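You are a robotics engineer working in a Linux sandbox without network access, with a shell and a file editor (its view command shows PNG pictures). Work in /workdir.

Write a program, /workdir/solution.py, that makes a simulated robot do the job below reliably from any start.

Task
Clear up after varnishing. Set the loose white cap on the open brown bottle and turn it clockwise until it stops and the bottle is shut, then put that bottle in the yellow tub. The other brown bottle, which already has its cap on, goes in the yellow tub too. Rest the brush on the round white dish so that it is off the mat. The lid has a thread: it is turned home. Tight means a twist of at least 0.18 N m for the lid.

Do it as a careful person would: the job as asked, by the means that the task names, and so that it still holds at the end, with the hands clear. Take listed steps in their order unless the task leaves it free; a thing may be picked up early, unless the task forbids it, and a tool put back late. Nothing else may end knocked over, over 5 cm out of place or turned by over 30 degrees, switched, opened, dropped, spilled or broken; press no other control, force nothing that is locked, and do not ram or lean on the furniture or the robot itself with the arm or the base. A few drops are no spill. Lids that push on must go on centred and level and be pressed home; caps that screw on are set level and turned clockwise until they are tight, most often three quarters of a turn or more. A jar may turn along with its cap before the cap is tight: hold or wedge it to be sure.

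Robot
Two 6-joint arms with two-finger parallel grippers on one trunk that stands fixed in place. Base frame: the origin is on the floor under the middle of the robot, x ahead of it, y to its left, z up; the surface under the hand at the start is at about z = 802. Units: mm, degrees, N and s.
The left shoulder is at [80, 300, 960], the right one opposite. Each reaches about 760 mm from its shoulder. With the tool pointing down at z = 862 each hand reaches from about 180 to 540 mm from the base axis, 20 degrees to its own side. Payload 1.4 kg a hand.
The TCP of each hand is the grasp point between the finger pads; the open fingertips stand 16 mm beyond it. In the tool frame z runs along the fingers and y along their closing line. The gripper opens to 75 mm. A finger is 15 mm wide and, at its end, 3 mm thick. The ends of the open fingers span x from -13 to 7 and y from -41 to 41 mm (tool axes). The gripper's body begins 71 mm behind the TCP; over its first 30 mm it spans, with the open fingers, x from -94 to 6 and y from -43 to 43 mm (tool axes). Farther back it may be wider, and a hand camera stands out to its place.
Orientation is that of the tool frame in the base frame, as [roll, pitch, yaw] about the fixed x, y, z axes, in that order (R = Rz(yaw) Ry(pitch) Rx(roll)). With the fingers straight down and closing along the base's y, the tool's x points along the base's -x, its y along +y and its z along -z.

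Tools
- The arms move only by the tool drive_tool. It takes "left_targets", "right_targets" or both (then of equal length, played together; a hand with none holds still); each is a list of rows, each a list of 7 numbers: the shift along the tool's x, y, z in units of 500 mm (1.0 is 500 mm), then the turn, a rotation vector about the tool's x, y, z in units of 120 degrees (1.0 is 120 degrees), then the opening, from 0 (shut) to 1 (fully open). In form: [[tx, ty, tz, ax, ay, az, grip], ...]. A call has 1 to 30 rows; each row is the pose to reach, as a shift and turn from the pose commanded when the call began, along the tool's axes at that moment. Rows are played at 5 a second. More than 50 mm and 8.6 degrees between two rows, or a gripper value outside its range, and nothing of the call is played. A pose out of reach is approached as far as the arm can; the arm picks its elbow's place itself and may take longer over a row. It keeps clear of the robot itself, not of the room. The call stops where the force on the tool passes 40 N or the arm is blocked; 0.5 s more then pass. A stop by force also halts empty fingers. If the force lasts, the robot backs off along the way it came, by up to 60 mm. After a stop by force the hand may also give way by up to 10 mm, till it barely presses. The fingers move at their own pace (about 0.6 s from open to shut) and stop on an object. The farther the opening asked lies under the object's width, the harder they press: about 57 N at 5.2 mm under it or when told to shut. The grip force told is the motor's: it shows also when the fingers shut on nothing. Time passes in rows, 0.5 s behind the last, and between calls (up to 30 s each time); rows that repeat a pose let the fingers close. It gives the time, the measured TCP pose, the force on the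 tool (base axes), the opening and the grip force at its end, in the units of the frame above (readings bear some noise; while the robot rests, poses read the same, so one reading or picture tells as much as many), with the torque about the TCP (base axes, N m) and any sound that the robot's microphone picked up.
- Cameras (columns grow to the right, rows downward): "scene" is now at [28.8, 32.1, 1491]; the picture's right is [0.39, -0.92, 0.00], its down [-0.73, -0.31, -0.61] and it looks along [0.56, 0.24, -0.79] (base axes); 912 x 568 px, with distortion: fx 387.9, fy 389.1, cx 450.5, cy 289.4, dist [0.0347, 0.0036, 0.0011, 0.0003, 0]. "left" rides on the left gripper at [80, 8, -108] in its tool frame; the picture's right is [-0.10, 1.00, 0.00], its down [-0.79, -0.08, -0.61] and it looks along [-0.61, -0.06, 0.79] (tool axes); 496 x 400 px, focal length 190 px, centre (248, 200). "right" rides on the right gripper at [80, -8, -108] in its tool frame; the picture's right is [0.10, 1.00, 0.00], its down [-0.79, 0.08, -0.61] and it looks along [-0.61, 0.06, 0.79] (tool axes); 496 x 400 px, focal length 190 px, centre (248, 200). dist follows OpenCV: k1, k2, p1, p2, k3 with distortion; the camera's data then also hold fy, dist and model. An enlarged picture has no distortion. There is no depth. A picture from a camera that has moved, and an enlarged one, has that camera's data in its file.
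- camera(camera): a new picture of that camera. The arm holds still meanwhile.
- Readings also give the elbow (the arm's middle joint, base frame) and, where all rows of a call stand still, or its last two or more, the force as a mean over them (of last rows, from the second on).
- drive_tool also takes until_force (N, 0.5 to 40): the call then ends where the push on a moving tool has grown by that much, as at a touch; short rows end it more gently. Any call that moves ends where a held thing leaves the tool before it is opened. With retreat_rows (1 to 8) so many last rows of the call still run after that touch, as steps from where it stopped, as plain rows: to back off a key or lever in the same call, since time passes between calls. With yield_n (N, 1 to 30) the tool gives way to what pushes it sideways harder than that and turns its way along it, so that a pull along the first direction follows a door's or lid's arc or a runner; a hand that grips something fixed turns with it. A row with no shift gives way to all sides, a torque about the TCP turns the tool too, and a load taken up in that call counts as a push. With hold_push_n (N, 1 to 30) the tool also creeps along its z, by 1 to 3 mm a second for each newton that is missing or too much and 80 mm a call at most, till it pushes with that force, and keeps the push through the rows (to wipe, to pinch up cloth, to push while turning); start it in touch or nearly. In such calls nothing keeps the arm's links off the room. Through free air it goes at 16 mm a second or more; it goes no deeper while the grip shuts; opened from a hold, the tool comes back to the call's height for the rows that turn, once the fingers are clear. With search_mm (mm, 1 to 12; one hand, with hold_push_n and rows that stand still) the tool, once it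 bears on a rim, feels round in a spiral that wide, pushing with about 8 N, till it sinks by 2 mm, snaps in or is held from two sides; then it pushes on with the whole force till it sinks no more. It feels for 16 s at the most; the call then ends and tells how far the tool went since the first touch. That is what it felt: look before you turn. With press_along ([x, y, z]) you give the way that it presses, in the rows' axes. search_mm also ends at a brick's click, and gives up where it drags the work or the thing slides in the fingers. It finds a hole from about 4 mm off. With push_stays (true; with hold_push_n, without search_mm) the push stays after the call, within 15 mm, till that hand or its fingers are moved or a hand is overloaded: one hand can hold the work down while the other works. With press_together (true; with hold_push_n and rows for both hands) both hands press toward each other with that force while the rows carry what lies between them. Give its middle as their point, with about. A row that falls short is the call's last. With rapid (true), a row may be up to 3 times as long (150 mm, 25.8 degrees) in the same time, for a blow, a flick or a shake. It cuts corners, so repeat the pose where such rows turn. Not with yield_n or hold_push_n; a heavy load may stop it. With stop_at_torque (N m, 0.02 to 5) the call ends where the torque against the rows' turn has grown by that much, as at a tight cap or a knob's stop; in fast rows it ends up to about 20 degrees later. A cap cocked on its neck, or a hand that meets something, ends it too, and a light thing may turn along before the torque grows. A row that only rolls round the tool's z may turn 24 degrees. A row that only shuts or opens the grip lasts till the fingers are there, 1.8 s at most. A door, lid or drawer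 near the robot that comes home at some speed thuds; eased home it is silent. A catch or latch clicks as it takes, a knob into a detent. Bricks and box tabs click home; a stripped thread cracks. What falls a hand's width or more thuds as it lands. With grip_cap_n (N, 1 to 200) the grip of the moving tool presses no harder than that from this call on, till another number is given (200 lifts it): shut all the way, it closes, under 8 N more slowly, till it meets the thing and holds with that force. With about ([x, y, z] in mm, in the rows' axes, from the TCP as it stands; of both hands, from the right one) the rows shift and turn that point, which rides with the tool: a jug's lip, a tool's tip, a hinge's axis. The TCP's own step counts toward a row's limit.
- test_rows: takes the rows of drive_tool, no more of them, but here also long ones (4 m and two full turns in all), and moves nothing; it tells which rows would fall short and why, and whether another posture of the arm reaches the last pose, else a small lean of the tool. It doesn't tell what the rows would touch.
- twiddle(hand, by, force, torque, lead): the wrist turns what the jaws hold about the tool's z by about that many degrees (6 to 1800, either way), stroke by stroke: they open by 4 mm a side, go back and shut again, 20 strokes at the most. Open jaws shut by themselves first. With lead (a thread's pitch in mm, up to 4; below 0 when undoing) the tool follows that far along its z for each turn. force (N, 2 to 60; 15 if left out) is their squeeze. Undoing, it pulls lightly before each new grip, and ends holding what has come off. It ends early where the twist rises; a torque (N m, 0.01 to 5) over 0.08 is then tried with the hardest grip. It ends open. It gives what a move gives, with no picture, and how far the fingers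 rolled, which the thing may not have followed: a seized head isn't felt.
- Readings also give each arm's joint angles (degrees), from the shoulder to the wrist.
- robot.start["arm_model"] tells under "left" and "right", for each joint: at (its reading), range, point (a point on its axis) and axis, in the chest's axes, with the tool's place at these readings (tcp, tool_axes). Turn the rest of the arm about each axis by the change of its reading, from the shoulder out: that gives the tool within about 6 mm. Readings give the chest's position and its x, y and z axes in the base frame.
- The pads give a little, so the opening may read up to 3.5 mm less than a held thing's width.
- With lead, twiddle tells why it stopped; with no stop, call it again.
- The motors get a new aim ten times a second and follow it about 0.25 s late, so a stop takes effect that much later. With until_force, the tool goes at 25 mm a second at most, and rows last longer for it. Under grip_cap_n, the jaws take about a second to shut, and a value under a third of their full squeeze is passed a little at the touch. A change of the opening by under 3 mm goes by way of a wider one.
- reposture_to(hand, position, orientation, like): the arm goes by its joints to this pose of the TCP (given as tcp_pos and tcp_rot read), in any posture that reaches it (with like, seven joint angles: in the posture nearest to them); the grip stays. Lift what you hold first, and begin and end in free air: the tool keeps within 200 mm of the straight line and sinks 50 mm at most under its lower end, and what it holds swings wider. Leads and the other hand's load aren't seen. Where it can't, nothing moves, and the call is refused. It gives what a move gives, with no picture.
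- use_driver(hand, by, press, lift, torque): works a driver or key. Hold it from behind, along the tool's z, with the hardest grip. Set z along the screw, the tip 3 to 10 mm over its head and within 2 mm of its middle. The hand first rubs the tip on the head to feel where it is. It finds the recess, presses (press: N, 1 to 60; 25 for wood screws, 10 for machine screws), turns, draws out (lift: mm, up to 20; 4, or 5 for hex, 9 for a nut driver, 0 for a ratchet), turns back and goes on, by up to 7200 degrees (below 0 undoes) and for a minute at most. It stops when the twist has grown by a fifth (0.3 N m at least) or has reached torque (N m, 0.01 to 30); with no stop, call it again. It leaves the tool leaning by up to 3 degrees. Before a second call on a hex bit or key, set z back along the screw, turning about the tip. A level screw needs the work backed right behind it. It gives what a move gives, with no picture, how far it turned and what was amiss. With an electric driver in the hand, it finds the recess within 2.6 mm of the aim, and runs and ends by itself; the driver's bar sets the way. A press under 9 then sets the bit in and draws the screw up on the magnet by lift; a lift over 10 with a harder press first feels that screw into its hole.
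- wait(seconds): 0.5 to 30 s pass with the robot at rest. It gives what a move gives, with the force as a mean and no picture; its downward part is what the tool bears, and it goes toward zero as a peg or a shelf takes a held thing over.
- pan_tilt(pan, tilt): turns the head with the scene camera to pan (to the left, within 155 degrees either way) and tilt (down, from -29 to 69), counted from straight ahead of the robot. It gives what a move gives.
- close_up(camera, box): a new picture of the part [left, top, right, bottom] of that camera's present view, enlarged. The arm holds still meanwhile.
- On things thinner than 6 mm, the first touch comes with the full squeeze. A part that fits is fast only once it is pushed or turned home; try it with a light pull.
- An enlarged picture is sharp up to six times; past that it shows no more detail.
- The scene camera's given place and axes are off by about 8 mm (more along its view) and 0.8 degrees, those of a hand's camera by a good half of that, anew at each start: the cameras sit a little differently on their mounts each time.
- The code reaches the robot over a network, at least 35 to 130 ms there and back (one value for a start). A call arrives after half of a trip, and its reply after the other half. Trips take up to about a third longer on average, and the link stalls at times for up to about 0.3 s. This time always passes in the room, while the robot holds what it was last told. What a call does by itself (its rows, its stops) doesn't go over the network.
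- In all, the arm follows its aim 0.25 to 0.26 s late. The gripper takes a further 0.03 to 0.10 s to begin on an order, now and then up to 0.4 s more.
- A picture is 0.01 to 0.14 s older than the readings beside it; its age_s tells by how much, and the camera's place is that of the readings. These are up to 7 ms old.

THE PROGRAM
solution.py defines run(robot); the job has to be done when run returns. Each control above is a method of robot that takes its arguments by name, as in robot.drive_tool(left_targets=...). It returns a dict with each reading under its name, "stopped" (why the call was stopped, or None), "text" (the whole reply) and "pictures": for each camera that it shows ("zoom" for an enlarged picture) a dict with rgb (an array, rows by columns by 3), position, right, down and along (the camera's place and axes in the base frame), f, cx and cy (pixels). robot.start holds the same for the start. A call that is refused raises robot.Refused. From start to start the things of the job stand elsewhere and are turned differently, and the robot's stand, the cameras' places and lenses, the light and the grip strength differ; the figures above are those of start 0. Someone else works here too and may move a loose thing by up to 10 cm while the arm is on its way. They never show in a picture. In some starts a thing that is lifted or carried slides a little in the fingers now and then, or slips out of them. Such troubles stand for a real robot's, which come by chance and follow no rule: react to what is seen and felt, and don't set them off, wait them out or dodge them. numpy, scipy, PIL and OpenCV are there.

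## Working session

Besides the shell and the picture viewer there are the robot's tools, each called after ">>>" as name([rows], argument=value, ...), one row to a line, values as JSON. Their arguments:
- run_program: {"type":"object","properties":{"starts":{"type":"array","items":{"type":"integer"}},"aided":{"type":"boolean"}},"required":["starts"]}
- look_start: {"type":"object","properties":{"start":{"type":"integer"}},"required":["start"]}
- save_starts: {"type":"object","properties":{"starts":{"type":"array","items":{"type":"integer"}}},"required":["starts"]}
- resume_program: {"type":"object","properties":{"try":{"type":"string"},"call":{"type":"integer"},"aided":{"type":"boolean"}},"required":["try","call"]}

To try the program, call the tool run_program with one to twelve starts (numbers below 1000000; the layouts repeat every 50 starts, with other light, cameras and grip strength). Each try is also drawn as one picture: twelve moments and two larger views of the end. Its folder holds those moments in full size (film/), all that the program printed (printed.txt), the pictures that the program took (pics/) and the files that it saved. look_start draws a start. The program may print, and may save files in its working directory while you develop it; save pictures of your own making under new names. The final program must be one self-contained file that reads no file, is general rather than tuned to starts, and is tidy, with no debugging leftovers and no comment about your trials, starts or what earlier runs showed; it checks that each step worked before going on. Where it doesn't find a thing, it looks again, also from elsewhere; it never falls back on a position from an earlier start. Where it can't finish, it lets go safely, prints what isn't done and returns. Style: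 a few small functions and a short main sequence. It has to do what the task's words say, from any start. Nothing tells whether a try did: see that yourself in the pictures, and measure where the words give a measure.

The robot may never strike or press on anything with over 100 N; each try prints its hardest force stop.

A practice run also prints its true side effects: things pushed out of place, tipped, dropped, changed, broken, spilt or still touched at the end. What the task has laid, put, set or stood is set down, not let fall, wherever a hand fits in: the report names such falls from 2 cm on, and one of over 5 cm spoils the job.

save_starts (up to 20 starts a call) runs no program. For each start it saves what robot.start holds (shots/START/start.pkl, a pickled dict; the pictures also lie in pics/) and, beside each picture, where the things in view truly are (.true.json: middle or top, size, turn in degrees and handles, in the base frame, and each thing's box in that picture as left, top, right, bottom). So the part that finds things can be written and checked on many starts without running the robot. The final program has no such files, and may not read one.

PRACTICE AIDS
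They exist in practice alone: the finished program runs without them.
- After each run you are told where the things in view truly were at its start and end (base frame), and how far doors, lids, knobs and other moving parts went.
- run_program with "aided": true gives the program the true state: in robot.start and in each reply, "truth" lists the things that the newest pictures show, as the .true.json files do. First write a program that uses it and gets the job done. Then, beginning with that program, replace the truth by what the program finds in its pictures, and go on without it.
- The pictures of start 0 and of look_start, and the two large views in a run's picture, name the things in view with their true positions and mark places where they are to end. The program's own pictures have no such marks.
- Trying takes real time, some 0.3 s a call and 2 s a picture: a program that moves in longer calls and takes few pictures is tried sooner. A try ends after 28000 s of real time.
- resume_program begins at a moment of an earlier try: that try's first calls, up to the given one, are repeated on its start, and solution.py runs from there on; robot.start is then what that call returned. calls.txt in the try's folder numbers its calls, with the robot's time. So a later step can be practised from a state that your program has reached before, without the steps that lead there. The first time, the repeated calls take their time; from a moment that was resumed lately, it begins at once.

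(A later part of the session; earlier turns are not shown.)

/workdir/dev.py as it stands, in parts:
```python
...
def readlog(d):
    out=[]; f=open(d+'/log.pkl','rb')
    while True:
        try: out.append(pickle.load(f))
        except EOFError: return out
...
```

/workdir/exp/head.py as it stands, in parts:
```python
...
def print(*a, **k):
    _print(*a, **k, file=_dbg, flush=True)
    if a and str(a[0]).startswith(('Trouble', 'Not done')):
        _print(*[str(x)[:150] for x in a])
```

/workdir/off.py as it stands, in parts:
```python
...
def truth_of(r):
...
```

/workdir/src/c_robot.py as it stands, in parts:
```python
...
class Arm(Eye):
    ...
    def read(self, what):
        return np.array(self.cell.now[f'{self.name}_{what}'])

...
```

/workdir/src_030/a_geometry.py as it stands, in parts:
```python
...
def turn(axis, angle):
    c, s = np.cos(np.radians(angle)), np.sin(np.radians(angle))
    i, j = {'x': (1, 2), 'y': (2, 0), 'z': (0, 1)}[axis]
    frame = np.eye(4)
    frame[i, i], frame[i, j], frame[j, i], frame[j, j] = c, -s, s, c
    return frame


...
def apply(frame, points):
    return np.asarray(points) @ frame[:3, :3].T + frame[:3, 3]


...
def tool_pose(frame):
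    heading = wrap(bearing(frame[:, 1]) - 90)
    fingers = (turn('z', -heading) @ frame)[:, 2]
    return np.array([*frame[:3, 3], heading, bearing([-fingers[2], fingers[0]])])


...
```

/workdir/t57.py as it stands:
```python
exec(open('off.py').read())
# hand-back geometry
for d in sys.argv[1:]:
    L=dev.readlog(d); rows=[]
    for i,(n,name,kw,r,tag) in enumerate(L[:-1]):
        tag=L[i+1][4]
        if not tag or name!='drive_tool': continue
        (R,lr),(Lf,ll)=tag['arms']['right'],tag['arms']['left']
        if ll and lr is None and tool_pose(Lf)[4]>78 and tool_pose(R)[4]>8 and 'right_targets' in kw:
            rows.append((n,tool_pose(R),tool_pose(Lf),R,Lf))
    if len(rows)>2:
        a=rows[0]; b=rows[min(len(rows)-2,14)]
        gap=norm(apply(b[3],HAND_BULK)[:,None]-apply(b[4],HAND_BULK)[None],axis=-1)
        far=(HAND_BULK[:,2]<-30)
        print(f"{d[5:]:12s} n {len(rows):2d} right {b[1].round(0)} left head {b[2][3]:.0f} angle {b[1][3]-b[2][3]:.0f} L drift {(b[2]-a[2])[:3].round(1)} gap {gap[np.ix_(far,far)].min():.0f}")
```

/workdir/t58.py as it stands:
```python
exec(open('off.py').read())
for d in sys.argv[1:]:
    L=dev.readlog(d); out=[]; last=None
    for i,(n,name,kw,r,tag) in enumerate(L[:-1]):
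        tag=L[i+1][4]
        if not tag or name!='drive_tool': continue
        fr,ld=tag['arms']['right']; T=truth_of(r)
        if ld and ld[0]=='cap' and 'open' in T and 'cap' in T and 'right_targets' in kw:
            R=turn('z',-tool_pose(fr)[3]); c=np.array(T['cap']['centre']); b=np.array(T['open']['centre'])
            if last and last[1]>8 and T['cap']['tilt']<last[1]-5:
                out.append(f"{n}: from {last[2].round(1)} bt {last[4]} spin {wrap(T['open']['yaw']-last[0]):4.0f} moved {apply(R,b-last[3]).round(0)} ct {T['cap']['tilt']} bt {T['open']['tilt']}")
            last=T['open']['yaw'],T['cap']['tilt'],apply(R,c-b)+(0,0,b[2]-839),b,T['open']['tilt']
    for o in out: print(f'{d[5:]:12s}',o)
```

>>> run_program(starts=[30,34,26,12,23,27,80,84,76,62,86,57], aided=true)

```text
start 30: the program ran to its end; ended at 429 s after 269 calls; force stops 0; side effects: none; picture: runs/036_start30/film.png
truly, at the start (base frame, mm): varnish bottle middle [408.0, -218.0, 839.0], turned 68.0 degrees; yellow parts tub middle [564.0, -94.0, 829.0], turned -147.0 degrees; varnish bottle middle [410.0, -77.0, 835.0], turned -90.0 degrees; glue brush middle [437.0, 165.0, 808.0], turned 47.0 degrees; glue dish middle [610.0, 224.0, 816.0], turned 8.0 degrees; lid middle [530.0, -317.0, 807.0], turned -90.0 degrees; lid middle [410.0, -77.0, 867.0], turned -90.0 degrees; long spacer block middle [570.0, -486.0, 825.0], turned -90.0 degrees; taped riser block middle [602.0, 612.0, 881.0], turned -90.0 degrees
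truly, at the end (base frame, mm): varnish bottle middle [537.0, -129.0, 843.0], turned 77.0 degrees; yellow parts tub middle [564.0, -94.0, 829.0], turned -147.0 degrees; varnish bottle middle [579.0, -61.0, 839.0], turned -87.0 degrees; glue brush middle [598.0, 226.0, 835.0], turned 0.0 degrees; glue dish middle [610.0, 224.0, 816.0], turned 7.0 degrees; lid middle [537.0, -129.0, 879.0], turned 70.0 degrees; long spacer block middle [570.0, -486.0, 825.0], turned -90.0 degrees; lid middle [579.0, -61.0, 871.0], turned -87.0 degrees

start 34: the program ran to its end; ended at 397 s after 256 calls; force stops 0; side effects: none; picture: runs/036_start34/film.png
truly, at the start (base frame, mm): varnish bottle middle [279.0, -135.0, 839.0], turned 83.0 degrees; yellow parts tub middle [610.0, -25.0, 829.0], turned -99.0 degrees; varnish bottle middle [360.0, 2.0, 835.0], turned -90.0 degrees; glue brush middle [430.0, 148.0, 808.0], turned 0.0 degrees; glue dish middle [610.0, 241.0, 816.0], turned -174.0 degrees; lid middle [480.0, -238.0, 807.0], turned -90.0 degrees; taped riser block middle [552.0, 462.0, 881.0], turned -90.0 degrees; lid middle [360.0, 2.0, 867.0], turned -90.0 degrees; short stop block middle [535.0, 538.0, 980.0], turned -110.0 degrees; long spacer block middle [520.0, -636.0, 825.0], turned -90.0 degrees
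truly, at the end (base frame, mm): varnish bottle middle [614.0, -62.0, 843.0], turned 32.0 degrees; yellow parts tub middle [610.0, -25.0, 829.0], turned -99.0 degrees; varnish bottle middle [595.0, 8.0, 839.0], turned -114.0 degrees; glue brush middle [595.0, 243.0, 835.0], turned 1.0 degrees; glue dish middle [610.0, 241.0, 816.0], turned -174.0 degrees; short stop block middle [535.0, 538.0, 980.0], turned -110.0 degrees; taped riser block middle [552.0, 462.0, 881.0], turned -90.0 degrees

start 26: the program ran to its end; ended at 414 s after 259 calls; force stops 0; side effects: none; picture: runs/036_start26/film.png
truly, at the start (base frame, mm): varnish bottle middle [519.0, -297.0, 839.0], turned 36.0 degrees; yellow parts tub middle [683.0, -225.0, 829.0], turned -30.0 degrees; varnish bottle middle [460.0, -158.0, 835.0], turned -90.0 degrees; glue brush middle [492.0, -10.0, 808.0], turned 94.0 degrees; glue dish middle [570.0, 72.0, 816.0], turned -90.0 degrees; long spacer block middle [620.0, -486.0, 825.0], turned -90.0 degrees; lid middle [580.0, -398.0, 807.0], turned -90.0 degrees; taped riser block middle [652.0, 612.0, 881.0], turned -90.0 degrees
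truly, at the end (base frame, mm): varnish bottle middle [654.0, -197.0, 843.0], turned 79.0 degrees; yellow parts tub middle [683.0, -225.0, 829.0], turned -30.0 degrees; varnish bottle middle [697.0, -255.0, 839.0], turned -31.0 degrees; glue brush middle [557.0, 64.0, 835.0], turned 30.0 degrees; glue dish middle [570.0, 72.0, 816.0], turned -90.0 degrees; lid middle [654.0, -197.0, 879.0], turned 60.0 degrees

start 12: the program ran to its end; ended at 409 s after 243 calls; force stops 0; side effects: none; picture: runs/036_start12/film.png
truly, at the start (base frame, mm): varnish bottle middle [520.0, -136.0, 839.0], turned -159.0 degrees; yellow parts tub middle [630.0, 62.0, 829.0], turned 17.0 degrees; varnish bottle middle [460.0, -3.0, 835.0], turned -90.0 degrees; glue brush middle [382.0, 96.0, 808.0], turned -83.0 degrees; glue dish middle [654.0, 214.0, 816.0], turned 131.0 degrees; lid middle [580.0, -243.0, 807.0], turned -90.0 degrees; long spacer block middle [620.0, -486.0, 825.0], turned -90.0 degrees; lid middle [460.0, -3.0, 867.0], turned -90.0 degrees; taped riser block middle [652.0, 612.0, 881.0], turned -90.0 degrees
truly, at the end (base frame, mm): varnish bottle middle [596.0, 36.0, 843.0], turned -155.0 degrees; yellow parts tub middle [630.0, 62.0, 829.0], turned 17.0 degrees; varnish bottle middle [650.0, 86.0, 839.0], turned -73.0 degrees; glue brush middle [642.0, 219.0, 835.0], turned -15.0 degrees; glue dish middle [654.0, 214.0, 816.0], turned 131.0 degrees

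start 23: the program ran to its end; ended at 458 s after 281 calls; force stops 0; side effects: none; picture: runs/036_start23/film.png
truly, at the start (base frame, mm): varnish bottle middle [347.0, -121.0, 839.0], turned -7.0 degrees; yellow parts tub middle [644.0, -135.0, 829.0], turned 110.0 degrees; varnish bottle middle [417.0, -20.0, 835.0], turned -90.0 degrees; glue brush middle [356.0, 142.0, 808.0], turned 94.0 degrees; glue dish middle [612.0, 231.0, 816.0], turned -90.0 degrees; lid middle [537.0, -260.0, 807.0], turned -90.0 degrees; lid middle [417.0, -20.0, 867.0], turned -90.0 degrees; long spacer block middle [620.0, -536.0, 825.0], turned -90.0 degrees; taped riser block middle [652.0, 562.0, 881.0], turned -90.0 degrees; short stop block middle [635.0, 638.0, 980.0], turned -110.0 degrees
truly, at the end (base frame, mm): varnish bottle middle [633.0, -171.0, 843.0], turned -26.0 degrees; yellow parts tub middle [644.0, -135.0, 829.0], turned 110.0 degrees; varnish bottle middle [647.0, -98.0, 839.0], turned -162.0 degrees; glue brush middle [619.0, 232.0, 836.0], turned 179.0 degrees; glue dish middle [612.0, 231.0, 816.0], turned -90.0 degrees; lid middle [633.0, -171.0, 879.0], turned 58.0 degrees
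Trouble: the left arm did not get there: stopped in row 10 (left hand): the held thing left the tool; the commanded pose is now the measured one

start 27: the program ran to its end; ended at 398 s after 265 calls; force stops 0; side effects: none; picture: runs/036_start27/film.png
truly, at the start (base frame, mm): varnish bottle middle [337.0, -92.0, 839.0], turned -131.0 degrees; yellow parts tub middle [597.0, -12.0, 829.0], turned 132.0 degrees; varnish bottle middle [410.0, 74.0, 835.0], turned -90.0 degrees; glue brush middle [349.0, 285.0, 808.0], turned 111.0 degrees; glue dish middle [578.0, 242.0, 816.0], turned 171.0 degrees; lid middle [530.0, -166.0, 807.0], turned -90.0 degrees; lid middle [410.0, 74.0, 867.0], turned -90.0 degrees; long spacer block middle [570.0, -486.0, 825.0], turned -90.0 degrees; taped riser block middle [602.0, 612.0, 881.0], turned -90.0 degrees; short stop block middle [585.0, 688.0, 980.0], turned -110.0 degrees
truly, at the end (base frame, mm): varnish bottle middle [600.0, -50.0, 843.0], turned -136.0 degrees; yellow parts tub middle [597.0, -12.0, 829.0], turned 132.0 degrees; varnish bottle middle [580.0, 24.0, 839.0], turned -123.0 degrees; glue brush middle [595.0, 239.0, 835.0], turned -179.0 degrees; glue dish middle [578.0, 242.0, 816.0], turned 171.0 degrees; long spacer block middle [570.0, -486.0, 825.0], turned -90.0 degrees

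start 80: the program ran to its end; ended at 410 s after 255 calls; force stops 0; side effects: none; picture: runs/036_start80/film.png
truly, at the start (base frame, mm): varnish bottle middle [408.0, -218.0, 839.0], turned 68.0 degrees; yellow parts tub middle [564.0, -94.0, 829.0], turned -147.0 degrees; varnish bottle middle [410.0, -77.0, 835.0], turned -90.0 degrees; glue brush middle [437.0, 165.0, 808.0], turned 47.0 degrees; glue dish middle [610.0, 224.0, 816.0], turned 8.0 degrees; lid middle [530.0, -317.0, 807.0], turned -90.0 degrees; lid middle [410.0, -77.0, 867.0], turned -90.0 degrees; long spacer block middle [570.0, -486.0, 825.0], turned -90.0 degrees; taped riser block middle [602.0, 612.0, 881.0], turned -90.0 degrees; short stop block middle [585.0, 688.0, 980.0], turned -110.0 degrees
truly, at the end (base frame, mm): varnish bottle middle [538.0, -126.0, 843.0], turned 74.0 degrees; yellow parts tub middle [564.0, -94.0, 829.0], turned -147.0 degrees; varnish bottle middle [578.0, -60.0, 839.0], turned -86.0 degrees; glue brush middle [598.0, 226.0, 835.0], turned 0.0 degrees; glue dish middle [610.0, 224.0, 816.0], turned 7.0 degrees; lid middle [538.0, -126.0, 879.0], turned 66.0 degrees; long spacer block middle [570.0, -486.0, 825.0], turned -90.0 degrees; lid middle [578.0, -60.0, 871.0], turned -86.0 degrees

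start 84: the program ran to its end; ended at 419 s after 278 calls; force stops 0; side effects: none; picture: runs/036_start84/film.png
truly, at the start (base frame, mm): varnish bottle middle [279.0, -135.0, 839.0], turned 83.0 degrees; yellow parts tub middle [610.0, -25.0, 829.0], turned -99.0 degrees; varnish bottle middle [360.0, 2.0, 835.0], turned -90.0 degrees; glue brush middle [430.0, 148.0, 808.0], turned 0.0 degrees; glue dish middle [610.0, 241.0, 816.0], turned -174.0 degrees; lid middle [480.0, -238.0, 807.0], turned -90.0 degrees; taped riser block middle [552.0, 462.0, 881.0], turned -90.0 degrees; lid middle [360.0, 2.0, 867.0], turned -90.0 degrees; short stop block middle [535.0, 538.0, 980.0], turned -110.0 degrees; long spacer block middle [520.0, -636.0, 825.0], turned -90.0 degrees
truly, at the end (base frame, mm): varnish bottle middle [614.0, -63.0, 843.0], turned 31.0 degrees; yellow parts tub middle [610.0, -25.0, 829.0], turned -99.0 degrees; varnish bottle middle [594.0, 10.0, 839.0], turned -115.0 degrees; glue brush middle [596.0, 244.0, 835.0], turned 1.0 degrees; glue dish middle [610.0, 241.0, 816.0], turned -174.0 degrees; short stop block middle [535.0, 538.0, 980.0], turned -110.0 degrees; taped riser block middle [552.0, 462.0, 881.0], turned -90.0 degrees

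start 76: the program ran to its end; ended at 416 s after 249 calls; force stops 0; side effects: none; picture: runs/036_start76/film.png
truly, at the start (base frame, mm): varnish bottle middle [519.0, -297.0, 839.0], turned 36.0 degrees; yellow parts tub middle [683.0, -225.0, 829.0], turned -30.0 degrees; varnish bottle middle [460.0, -158.0, 835.0], turned -90.0 degrees; glue brush middle [492.0, -10.0, 808.0], turned 94.0 degrees; glue dish middle [570.0, 72.0, 816.0], turned -90.0 degrees; lid middle [580.0, -398.0, 807.0], turned -90.0 degrees; long spacer block middle [620.0, -486.0, 825.0], turned -90.0 degrees; taped riser block middle [652.0, 612.0, 881.0], turned -90.0 degrees
truly, at the end (base frame, mm): varnish bottle middle [654.0, -199.0, 843.0], turned 62.0 degrees; yellow parts tub middle [683.0, -225.0, 829.0], turned -30.0 degrees; varnish bottle middle [697.0, -253.0, 839.0], turned -31.0 degrees; glue brush middle [557.0, 67.0, 835.0], turned 32.0 degrees; glue dish middle [570.0, 72.0, 816.0], turned -90.0 degrees; lid middle [654.0, -199.0, 879.0], turned 41.0 degrees

start 62: the program ran to its end; ended at 403 s after 244 calls; force stops 0; side effects: none; picture: runs/036_start62/film.png
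truly, at the start (base frame, mm): varnish bottle middle [520.0, -136.0, 839.0], turned -159.0 degrees; yellow parts tub middle [630.0, 62.0, 829.0], turned 17.0 degrees; varnish bottle middle [460.0, -3.0, 835.0], turned -90.0 degrees; glue brush middle [382.0, 96.0, 808.0], turned -83.0 degrees; glue dish middle [654.0, 214.0, 816.0], turned 131.0 degrees; lid middle [580.0, -243.0, 807.0], turned -90.0 degrees; long spacer block middle [620.0, -486.0, 825.0], turned -90.0 degrees; lid middle [460.0, -3.0, 867.0], turned -90.0 degrees; taped riser block middle [652.0, 612.0, 881.0], turned -90.0 degrees
truly, at the end (base frame, mm): varnish bottle middle [598.0, 35.0, 843.0], turned -143.0 degrees; yellow parts tub middle [630.0, 62.0, 829.0], turned 17.0 degrees; varnish bottle middle [649.0, 90.0, 839.0], turned -73.0 degrees; glue brush middle [643.0, 219.0, 835.0], turned -13.0 degrees; glue dish middle [654.0, 214.0, 816.0], turned 131.0 degrees

start 86: the program ran to its end; ended at 412 s after 268 calls; force stops 0; side effects: none; picture: runs/036_start86/film.png
truly, at the start (base frame, mm): varnish bottle middle [457.0, -222.0, 839.0], turned -161.0 degrees; yellow parts tub middle [629.0, -236.0, 829.0], turned -67.0 degrees; varnish bottle middle [460.0, -111.0, 835.0], turned -90.0 degrees; glue brush middle [368.0, 36.0, 808.0], turned -176.0 degrees; glue dish middle [570.0, 119.0, 816.0], turned -90.0 degrees; lid middle [460.0, -111.0, 867.0], turned -90.0 degrees; lid middle [580.0, -351.0, 807.0], turned -90.0 degrees; taped riser block middle [652.0, 662.0, 881.0], turned -90.0 degrees
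truly, at the end (base frame, mm): varnish bottle middle [623.0, -198.0, 843.0], turned -157.0 degrees; yellow parts tub middle [629.0, -236.0, 829.0], turned -67.0 degrees; varnish bottle middle [620.0, -272.0, 839.0], turned -142.0 degrees; glue brush middle [575.0, 118.0, 836.0], turned 165.0 degrees; glue dish middle [570.0, 119.0, 816.0], turned -90.0 degrees; lid middle [620.0, -272.0, 871.0], turned -142.0 degrees; lid middle [623.0, -198.0, 879.0], turned 37.0 degrees; long spacer block middle [620.0, -436.0, 825.0], turned -90.0 degrees

start 57: the program ran to its end; ended at 405 s after 241 calls; force stops 0; side effects: none; picture: runs/036_start57/film.png
truly, at the start (base frame, mm): varnish bottle middle [448.0, -33.0, 839.0], turned 72.0 degrees; yellow parts tub middle [657.0, 57.0, 829.0], turned 9.0 degrees; varnish bottle middle [449.0, 30.0, 835.0], turned -90.0 degrees; glue brush middle [355.0, 203.0, 808.0], turned -111.0 degrees; glue dish middle [697.0, 232.0, 816.0], turned -149.0 degrees; lid middle [569.0, -210.0, 807.0], turned -90.0 degrees; long spacer block middle [570.0, -486.0, 825.0], turned -90.0 degrees; lid middle [449.0, 30.0, 867.0], turned -90.0 degrees; taped riser block middle [602.0, 612.0, 881.0], turned -90.0 degrees
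truly, at the end (base frame, mm): varnish bottle middle [622.0, 33.0, 843.0], turned 53.0 degrees; yellow parts tub middle [657.0, 57.0, 829.0], turned 8.0 degrees; varnish bottle middle [686.0, 78.0, 839.0], turned -53.0 degrees; glue brush middle [687.0, 233.0, 835.0], turned 1.0 degrees; glue dish middle [697.0, 232.0, 816.0], turned -149.0 degrees; long spacer block middle [570.0, -486.0, 825.0], turned -90.0 degrees
```

```bash
cd /workdir; python3 t58.py runs/036_*; python3 t57.py runs/036_*; grep -H "hook\|Trouble" runs/036_*/dbg.txt | cut -c1-150; for d in runs/036_*; do echo $d $(grep -o "\([0-9]*:[0-9.]* \)\{4\}  *take" $d/dbg.txt | tail -1); done; ls runs/036_start30; cat runs/036_start30/printed.txt | head
```

```text
036_start12  73: from [-0.4 -1.4 45. ] bt 3 spin    0 moved [0. 0. 0.] ct 1 bt 0
036_start23  72: from [-1.2  0.7 43. ] bt 0 spin   -2 moved [ 2. -0.  0.] ct 1 bt 1
036_start26  81: from [-1.7 -2.6 47. ] bt 0 spin    0 moved [ 1. -0.  0.] ct 2 bt 2
036_start27  81: from [-1.  -0.3 44. ] bt 0 spin    0 moved [ 2. -1. -1.] ct 1 bt 0
036_start30  80: from [-1.4 -1.4 44. ] bt 1 spin    0 moved [0. 0. 0.] ct 0 bt 0
036_start34  71: from [-1.  1. 42.] bt 1 spin    7 moved [2. 0. 1.] ct 1 bt 1
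036_start57  72: from [-0.7 -1.2 44. ] bt 2 spin    0 moved [ 3. -1.  0.] ct 1 bt 3
036_start62  77: from [-1.4  0.4 44. ] bt 1 spin    0 moved [ 1. -2.  0.] ct 1 bt 0
036_start76  74: from [-2.2 -0.4 44. ] bt 0 spin   -1 moved [ 1. -1.  0.] ct 1 bt 0
036_start80  87: from [-3.5 -0.7 45. ] bt 0 spin    0 moved [0. 0. 0.] ct 1 bt 0
036_start84  81: from [-2.  1. 42.] bt 1 spin    0 moved [2. 1. 0.] ct 0 bt 0
036_start86  83: from [ 0.4  1.4 43. ] bt 3 spin   27 moved [7. 0. 1.] ct 1 bt 6
036_start12  n  8 right [ 372. -218.  965.   45.   58.] left head -75 angle 121 L drift [-0.4 -0.9 -2.4] gap 31
036_start23  n  6 right [ 371. -217.  964.   45.   50.] left head -76 angle 121 L drift [-1.5 -0.8 -3.6] gap 29
036_start26  n  5 right [ 370. -218.  972.   45.   49.] left head -76 angle 120 L drift [-2.9  0.1 -9.2] gap 38
036_start27  n  6 right [ 374. -212.  971.   45.   50.] left head -76 angle 121 L drift [-1.1 -0.2  1.9] gap 29
036_start30  n  5 right [ 372. -219.  987.   45.   37.] left head -76 angle 121 L drift [-2.2 -0.9 -3.3] gap 46
036_start34  n  7 right [ 376. -214.  967.   60.   50.] left head -60 angle 120 L drift [ 0.2 -0.6 -2. ] gap 29
036_start57  n  5 right [ 372. -219.  973.   45.   57.] left head -75 angle 120 L drift [-2.3 -0.2 -5.8] gap 37
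036_start62  n  6 right [ 374. -213.  959.   45.   57.] left head -75 angle 121 L drift [-1.2  0.5 -3.9] gap 25
036_start76  n  8 right [ 375. -216.  966.   45.   50.] left head -76 angle 121 L drift [-0.8 -0.5 -4.3] gap 30
036_start80  n  6 right [ 374. -215.  965.   45.   37.] left head -76 angle 121 L drift [-1.9 -1.1 -2.5] gap 28
036_start84  n  5 right [ 375. -221.  983.   60.   50.] left head -60 angle 120 L drift [ 0.1 -0.9 -1.7] gap 43
036_start86  n  7 right [ 376. -215.  954.   45.   44.] left head -75 angle 120 L drift [-2.   0.6 -9.6] gap 26
runs/036_start12/dbg.txt:   hook (0, 0, 0) [ 0.26 -1.16 -3.7 ]
runs/036_start23/dbg.txt:   hook (0, 0, 0) [ 1.41 -0.62 -3.96]
runs/036_start23/dbg.txt:Trouble: the left arm did not get there: stopped in row 10 (left hand): the held thing left the tool; the commanded pose is n
runs/036_start26/dbg.txt:   hook (0, 0, 0) [ 1.86  0.06 -5.56]
runs/036_start27/dbg.txt:   hook (0, 0, 0) [ 1.88 -0.83 -4.21]
runs/036_start30/dbg.txt:   hook (0, 0, 0) [ 0.14 -1.09 -4.93]
runs/036_start34/dbg.txt:   hook (0, 0, 0) [ 1.69 -0.17 -2.97]
runs/036_start57/dbg.txt:   hook (0, 0, 0) [ 0.5  -0.65 -3.98]
runs/036_start62/dbg.txt:   hook (0, 0, 0) [ 1.73  0.47 -4.17]
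runs/036_start76/dbg.txt:   hook (0, 0, 0) [ 2.4   0.67 -3.99]
runs/036_start80/dbg.txt:   hook (0, 0, 0) [ 1.22 -1.18 -5.09]
runs/036_start84/dbg.txt:   hook (0, 0, 0) [ 1.33  0.97 -3.46]
runs/036_start86/dbg.txt:   hook (0, 0, 0) [ 3.26 -1.74 -3.88]
runs/036_start12 99:0.42 103:0.37 107:0.53 111:0.82 take
runs/036_start23 88:0.39 92:0.38 96:0.46 100:0.84 take
runs/036_start26 76:0.36 80:0.39 84:0.40 88:0.43 take
runs/036_start27 79:0.39 83:0.39 87:0.42 91:0.54 take
runs/036_start30 88:0.33 92:0.40 96:0.40 100:0.82 take
runs/036_start34 99:0.38 103:0.43 107:0.42 111:0.77 take
runs/036_start57 87:0.38 91:0.40 95:0.41 99:0.48 take
runs/036_start62 91:0.37 95:0.40 99:0.36 103:0.47 take
runs/036_start76 98:0.39 102:0.41 106:0.47 110:0.69 take
runs/036_start80 91:0.42 95:0.41 99:0.47 103:0.80 take
runs/036_start84 93:0.35 97:0.38 101:0.39 105:0.74 take
runs/036_start86 91:0.35 95:0.36 99:0.41 103:0.41 take
both.pkl
calls.txt
dbg.txt
film
film.png
hanging.pkl
log.pkl
over.pkl
pics
printed.txt
solution.py
stock0.pkl
stock1.pkl
stock2.pkl
stock3.pkl
```

```bash
cd /workdir && cat > t63.py <<'E'
exec(open('off.py').read())
# hook trace: truth per call while the cap is near the bottle
for d in sys.argv[1:]:
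    L=dev.readlog(d); out=[]
    for i,(n,name,kw,r,tag) in enumerate(L[:-1]):
        tag=L[i+1][4]
        if not tag or name!='drive_tool': continue
        for s,(fr,ld) in tag['arms'].items():
            if not ld or s+'_targets' not in kw: continue
            T=truth_of(r)
            if 'cap' not in T or 'open' not in T: continue
            c=np.array(T['cap']['centre']); b=np.array(T['open']['centre'])
            if norm(c-b)>52 or (ld[0]!='cap' and (not out or out[-1][0]!='cap')): continue
            R=turn('z',-tool_pose(fr)[3]); v=apply(R,c-b)
            out.append((ld[0],f"{n}:[{v[0]:.0f},{v[1]:.0f},{c[2]-839:.0f}|{b[2]-839:.0f}] c{T['cap']['tilt']} b{T['open']['tilt']} y{T['open']['yaw']:.0f}"))
    print(d[5:],' '.join(o[1] for o in out[-6:]))
E
python3 t63.py runs/036_*
```

```text
036_start12 70:[-8,-1,43|0] c20 b0 y-159 71:[-8,-1,44|0] c21 b0 y-159 72:[-0,-1,45|1] c21 b3 y-159 73:[0,-1,42|1] c1 b0 y-159 74:[0,0,42|0] c1 b0 y-159 75:[-1,1,40|1] c1 b1 y-159
036_start23 69:[-9,1,43|0] c20 b0 y-7 70:[-8,-0,43|0] c20 b0 y-7 71:[-1,1,43|1] c20 b0 y-7 72:[0,0,40|1] c1 b1 y-9 73:[-0,1,40|1] c1 b1 y-9 74:[0,0,40|1] c1 b1 y-9
036_start26 79:[-9,-1,46|0] c21 b0 y36 80:[-2,-3,47|1] c21 b0 y36 81:[2,-1,45|1] c2 b2 y36 82:[2,-1,45|1] c2 b2 y35 83:[-1,0,39|0] c1 b1 y35
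036_start27 78:[-9,-1,43|0] c19 b0 y-131 79:[-8,-2,44|0] c20 b0 y-131 80:[-1,-0,44|1] c19 b0 y-131 81:[-0,1,42|0] c1 b0 y-131 82:[1,0,40|1] c0 b0 y-131 83:[-0,1,39|0] c0 b0 y-131
036_start30 77:[-10,0,43|0] c20 b0 y68 78:[-9,-1,44|0] c20 b0 y68 79:[-1,-1,44|1] c20 b1 y68 80:[1,-0,42|1] c0 b0 y68 81:[0,0,40|1] c1 b1 y68 82:[-1,1,39|1] c1 b1 y68
036_start34 69:[-8,-1,42|0] c20 b0 y83 70:[-1,1,42|1] c20 b1 y83 71:[-0,1,41|2] c1 b1 y90 72:[1,1,40|1] c1 b1 y90 73:[0,1,40|1] c1 b1 y90
036_start57 69:[-6,-1,51|0] c20 b0 y72 70:[-6,-2,44|0] c20 b0 y72 71:[-1,-1,44|1] c20 b2 y72 72:[-2,0,43|1] c1 b3 y72 73:[-1,-0,40|1] c1 b1 y72 74:[-0,1,40|1] c1 b1 y72
036_start62 74:[-8,-1,43|0] c21 b0 y-159 75:[-8,-1,43|0] c21 b0 y-159 76:[-1,0,44|1] c20 b1 y-159 77:[1,0,43|1] c1 b0 y-159 78:[1,-0,41|1] c1 b0 y-159 79:[-0,1,40|1] c1 b1 y-158
036_start76 71:[-9,1,44|0] c21 b0 y36 72:[-9,1,44|0] c21 b0 y36 73:[-2,-0,44|0] c21 b0 y36 74:[1,-0,42|0] c1 b0 y35 75:[0,0,40|1] c1 b1 y36 76:[-1,0,40|1] c1 b1 y36
036_start80 84:[-11,1,46|0] c20 b0 y68 85:[-10,0,46|0] c20 b0 y68 86:[-4,-1,45|0] c19 b0 y68 87:[1,-1,42|0] c1 b0 y68 88:[0,0,40|1] c1 b0 y68 89:[0,0,40|1] c1 b1 y68
036_start84 79:[-8,-1,42|1] c20 b0 y83 80:[-2,1,42|1] c20 b1 y83 81:[0,0,40|1] c0 b0 y83 82:[0,0,39|0] c0 b0 y83 83:[0,0,39|0] c0 b0 y83
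036_start86 80:[-5,1,44|1] c20 b0 y-161 81:[-5,1,43|0] c20 b0 y-161 82:[0,1,43|1] c21 b3 y-161 83:[-4,-0,42|2] c1 b6 y-134 84:[-3,-2,41|2] c1 b6 y-134 85:[-1,-0,40|1] c1 b1 y-134
```

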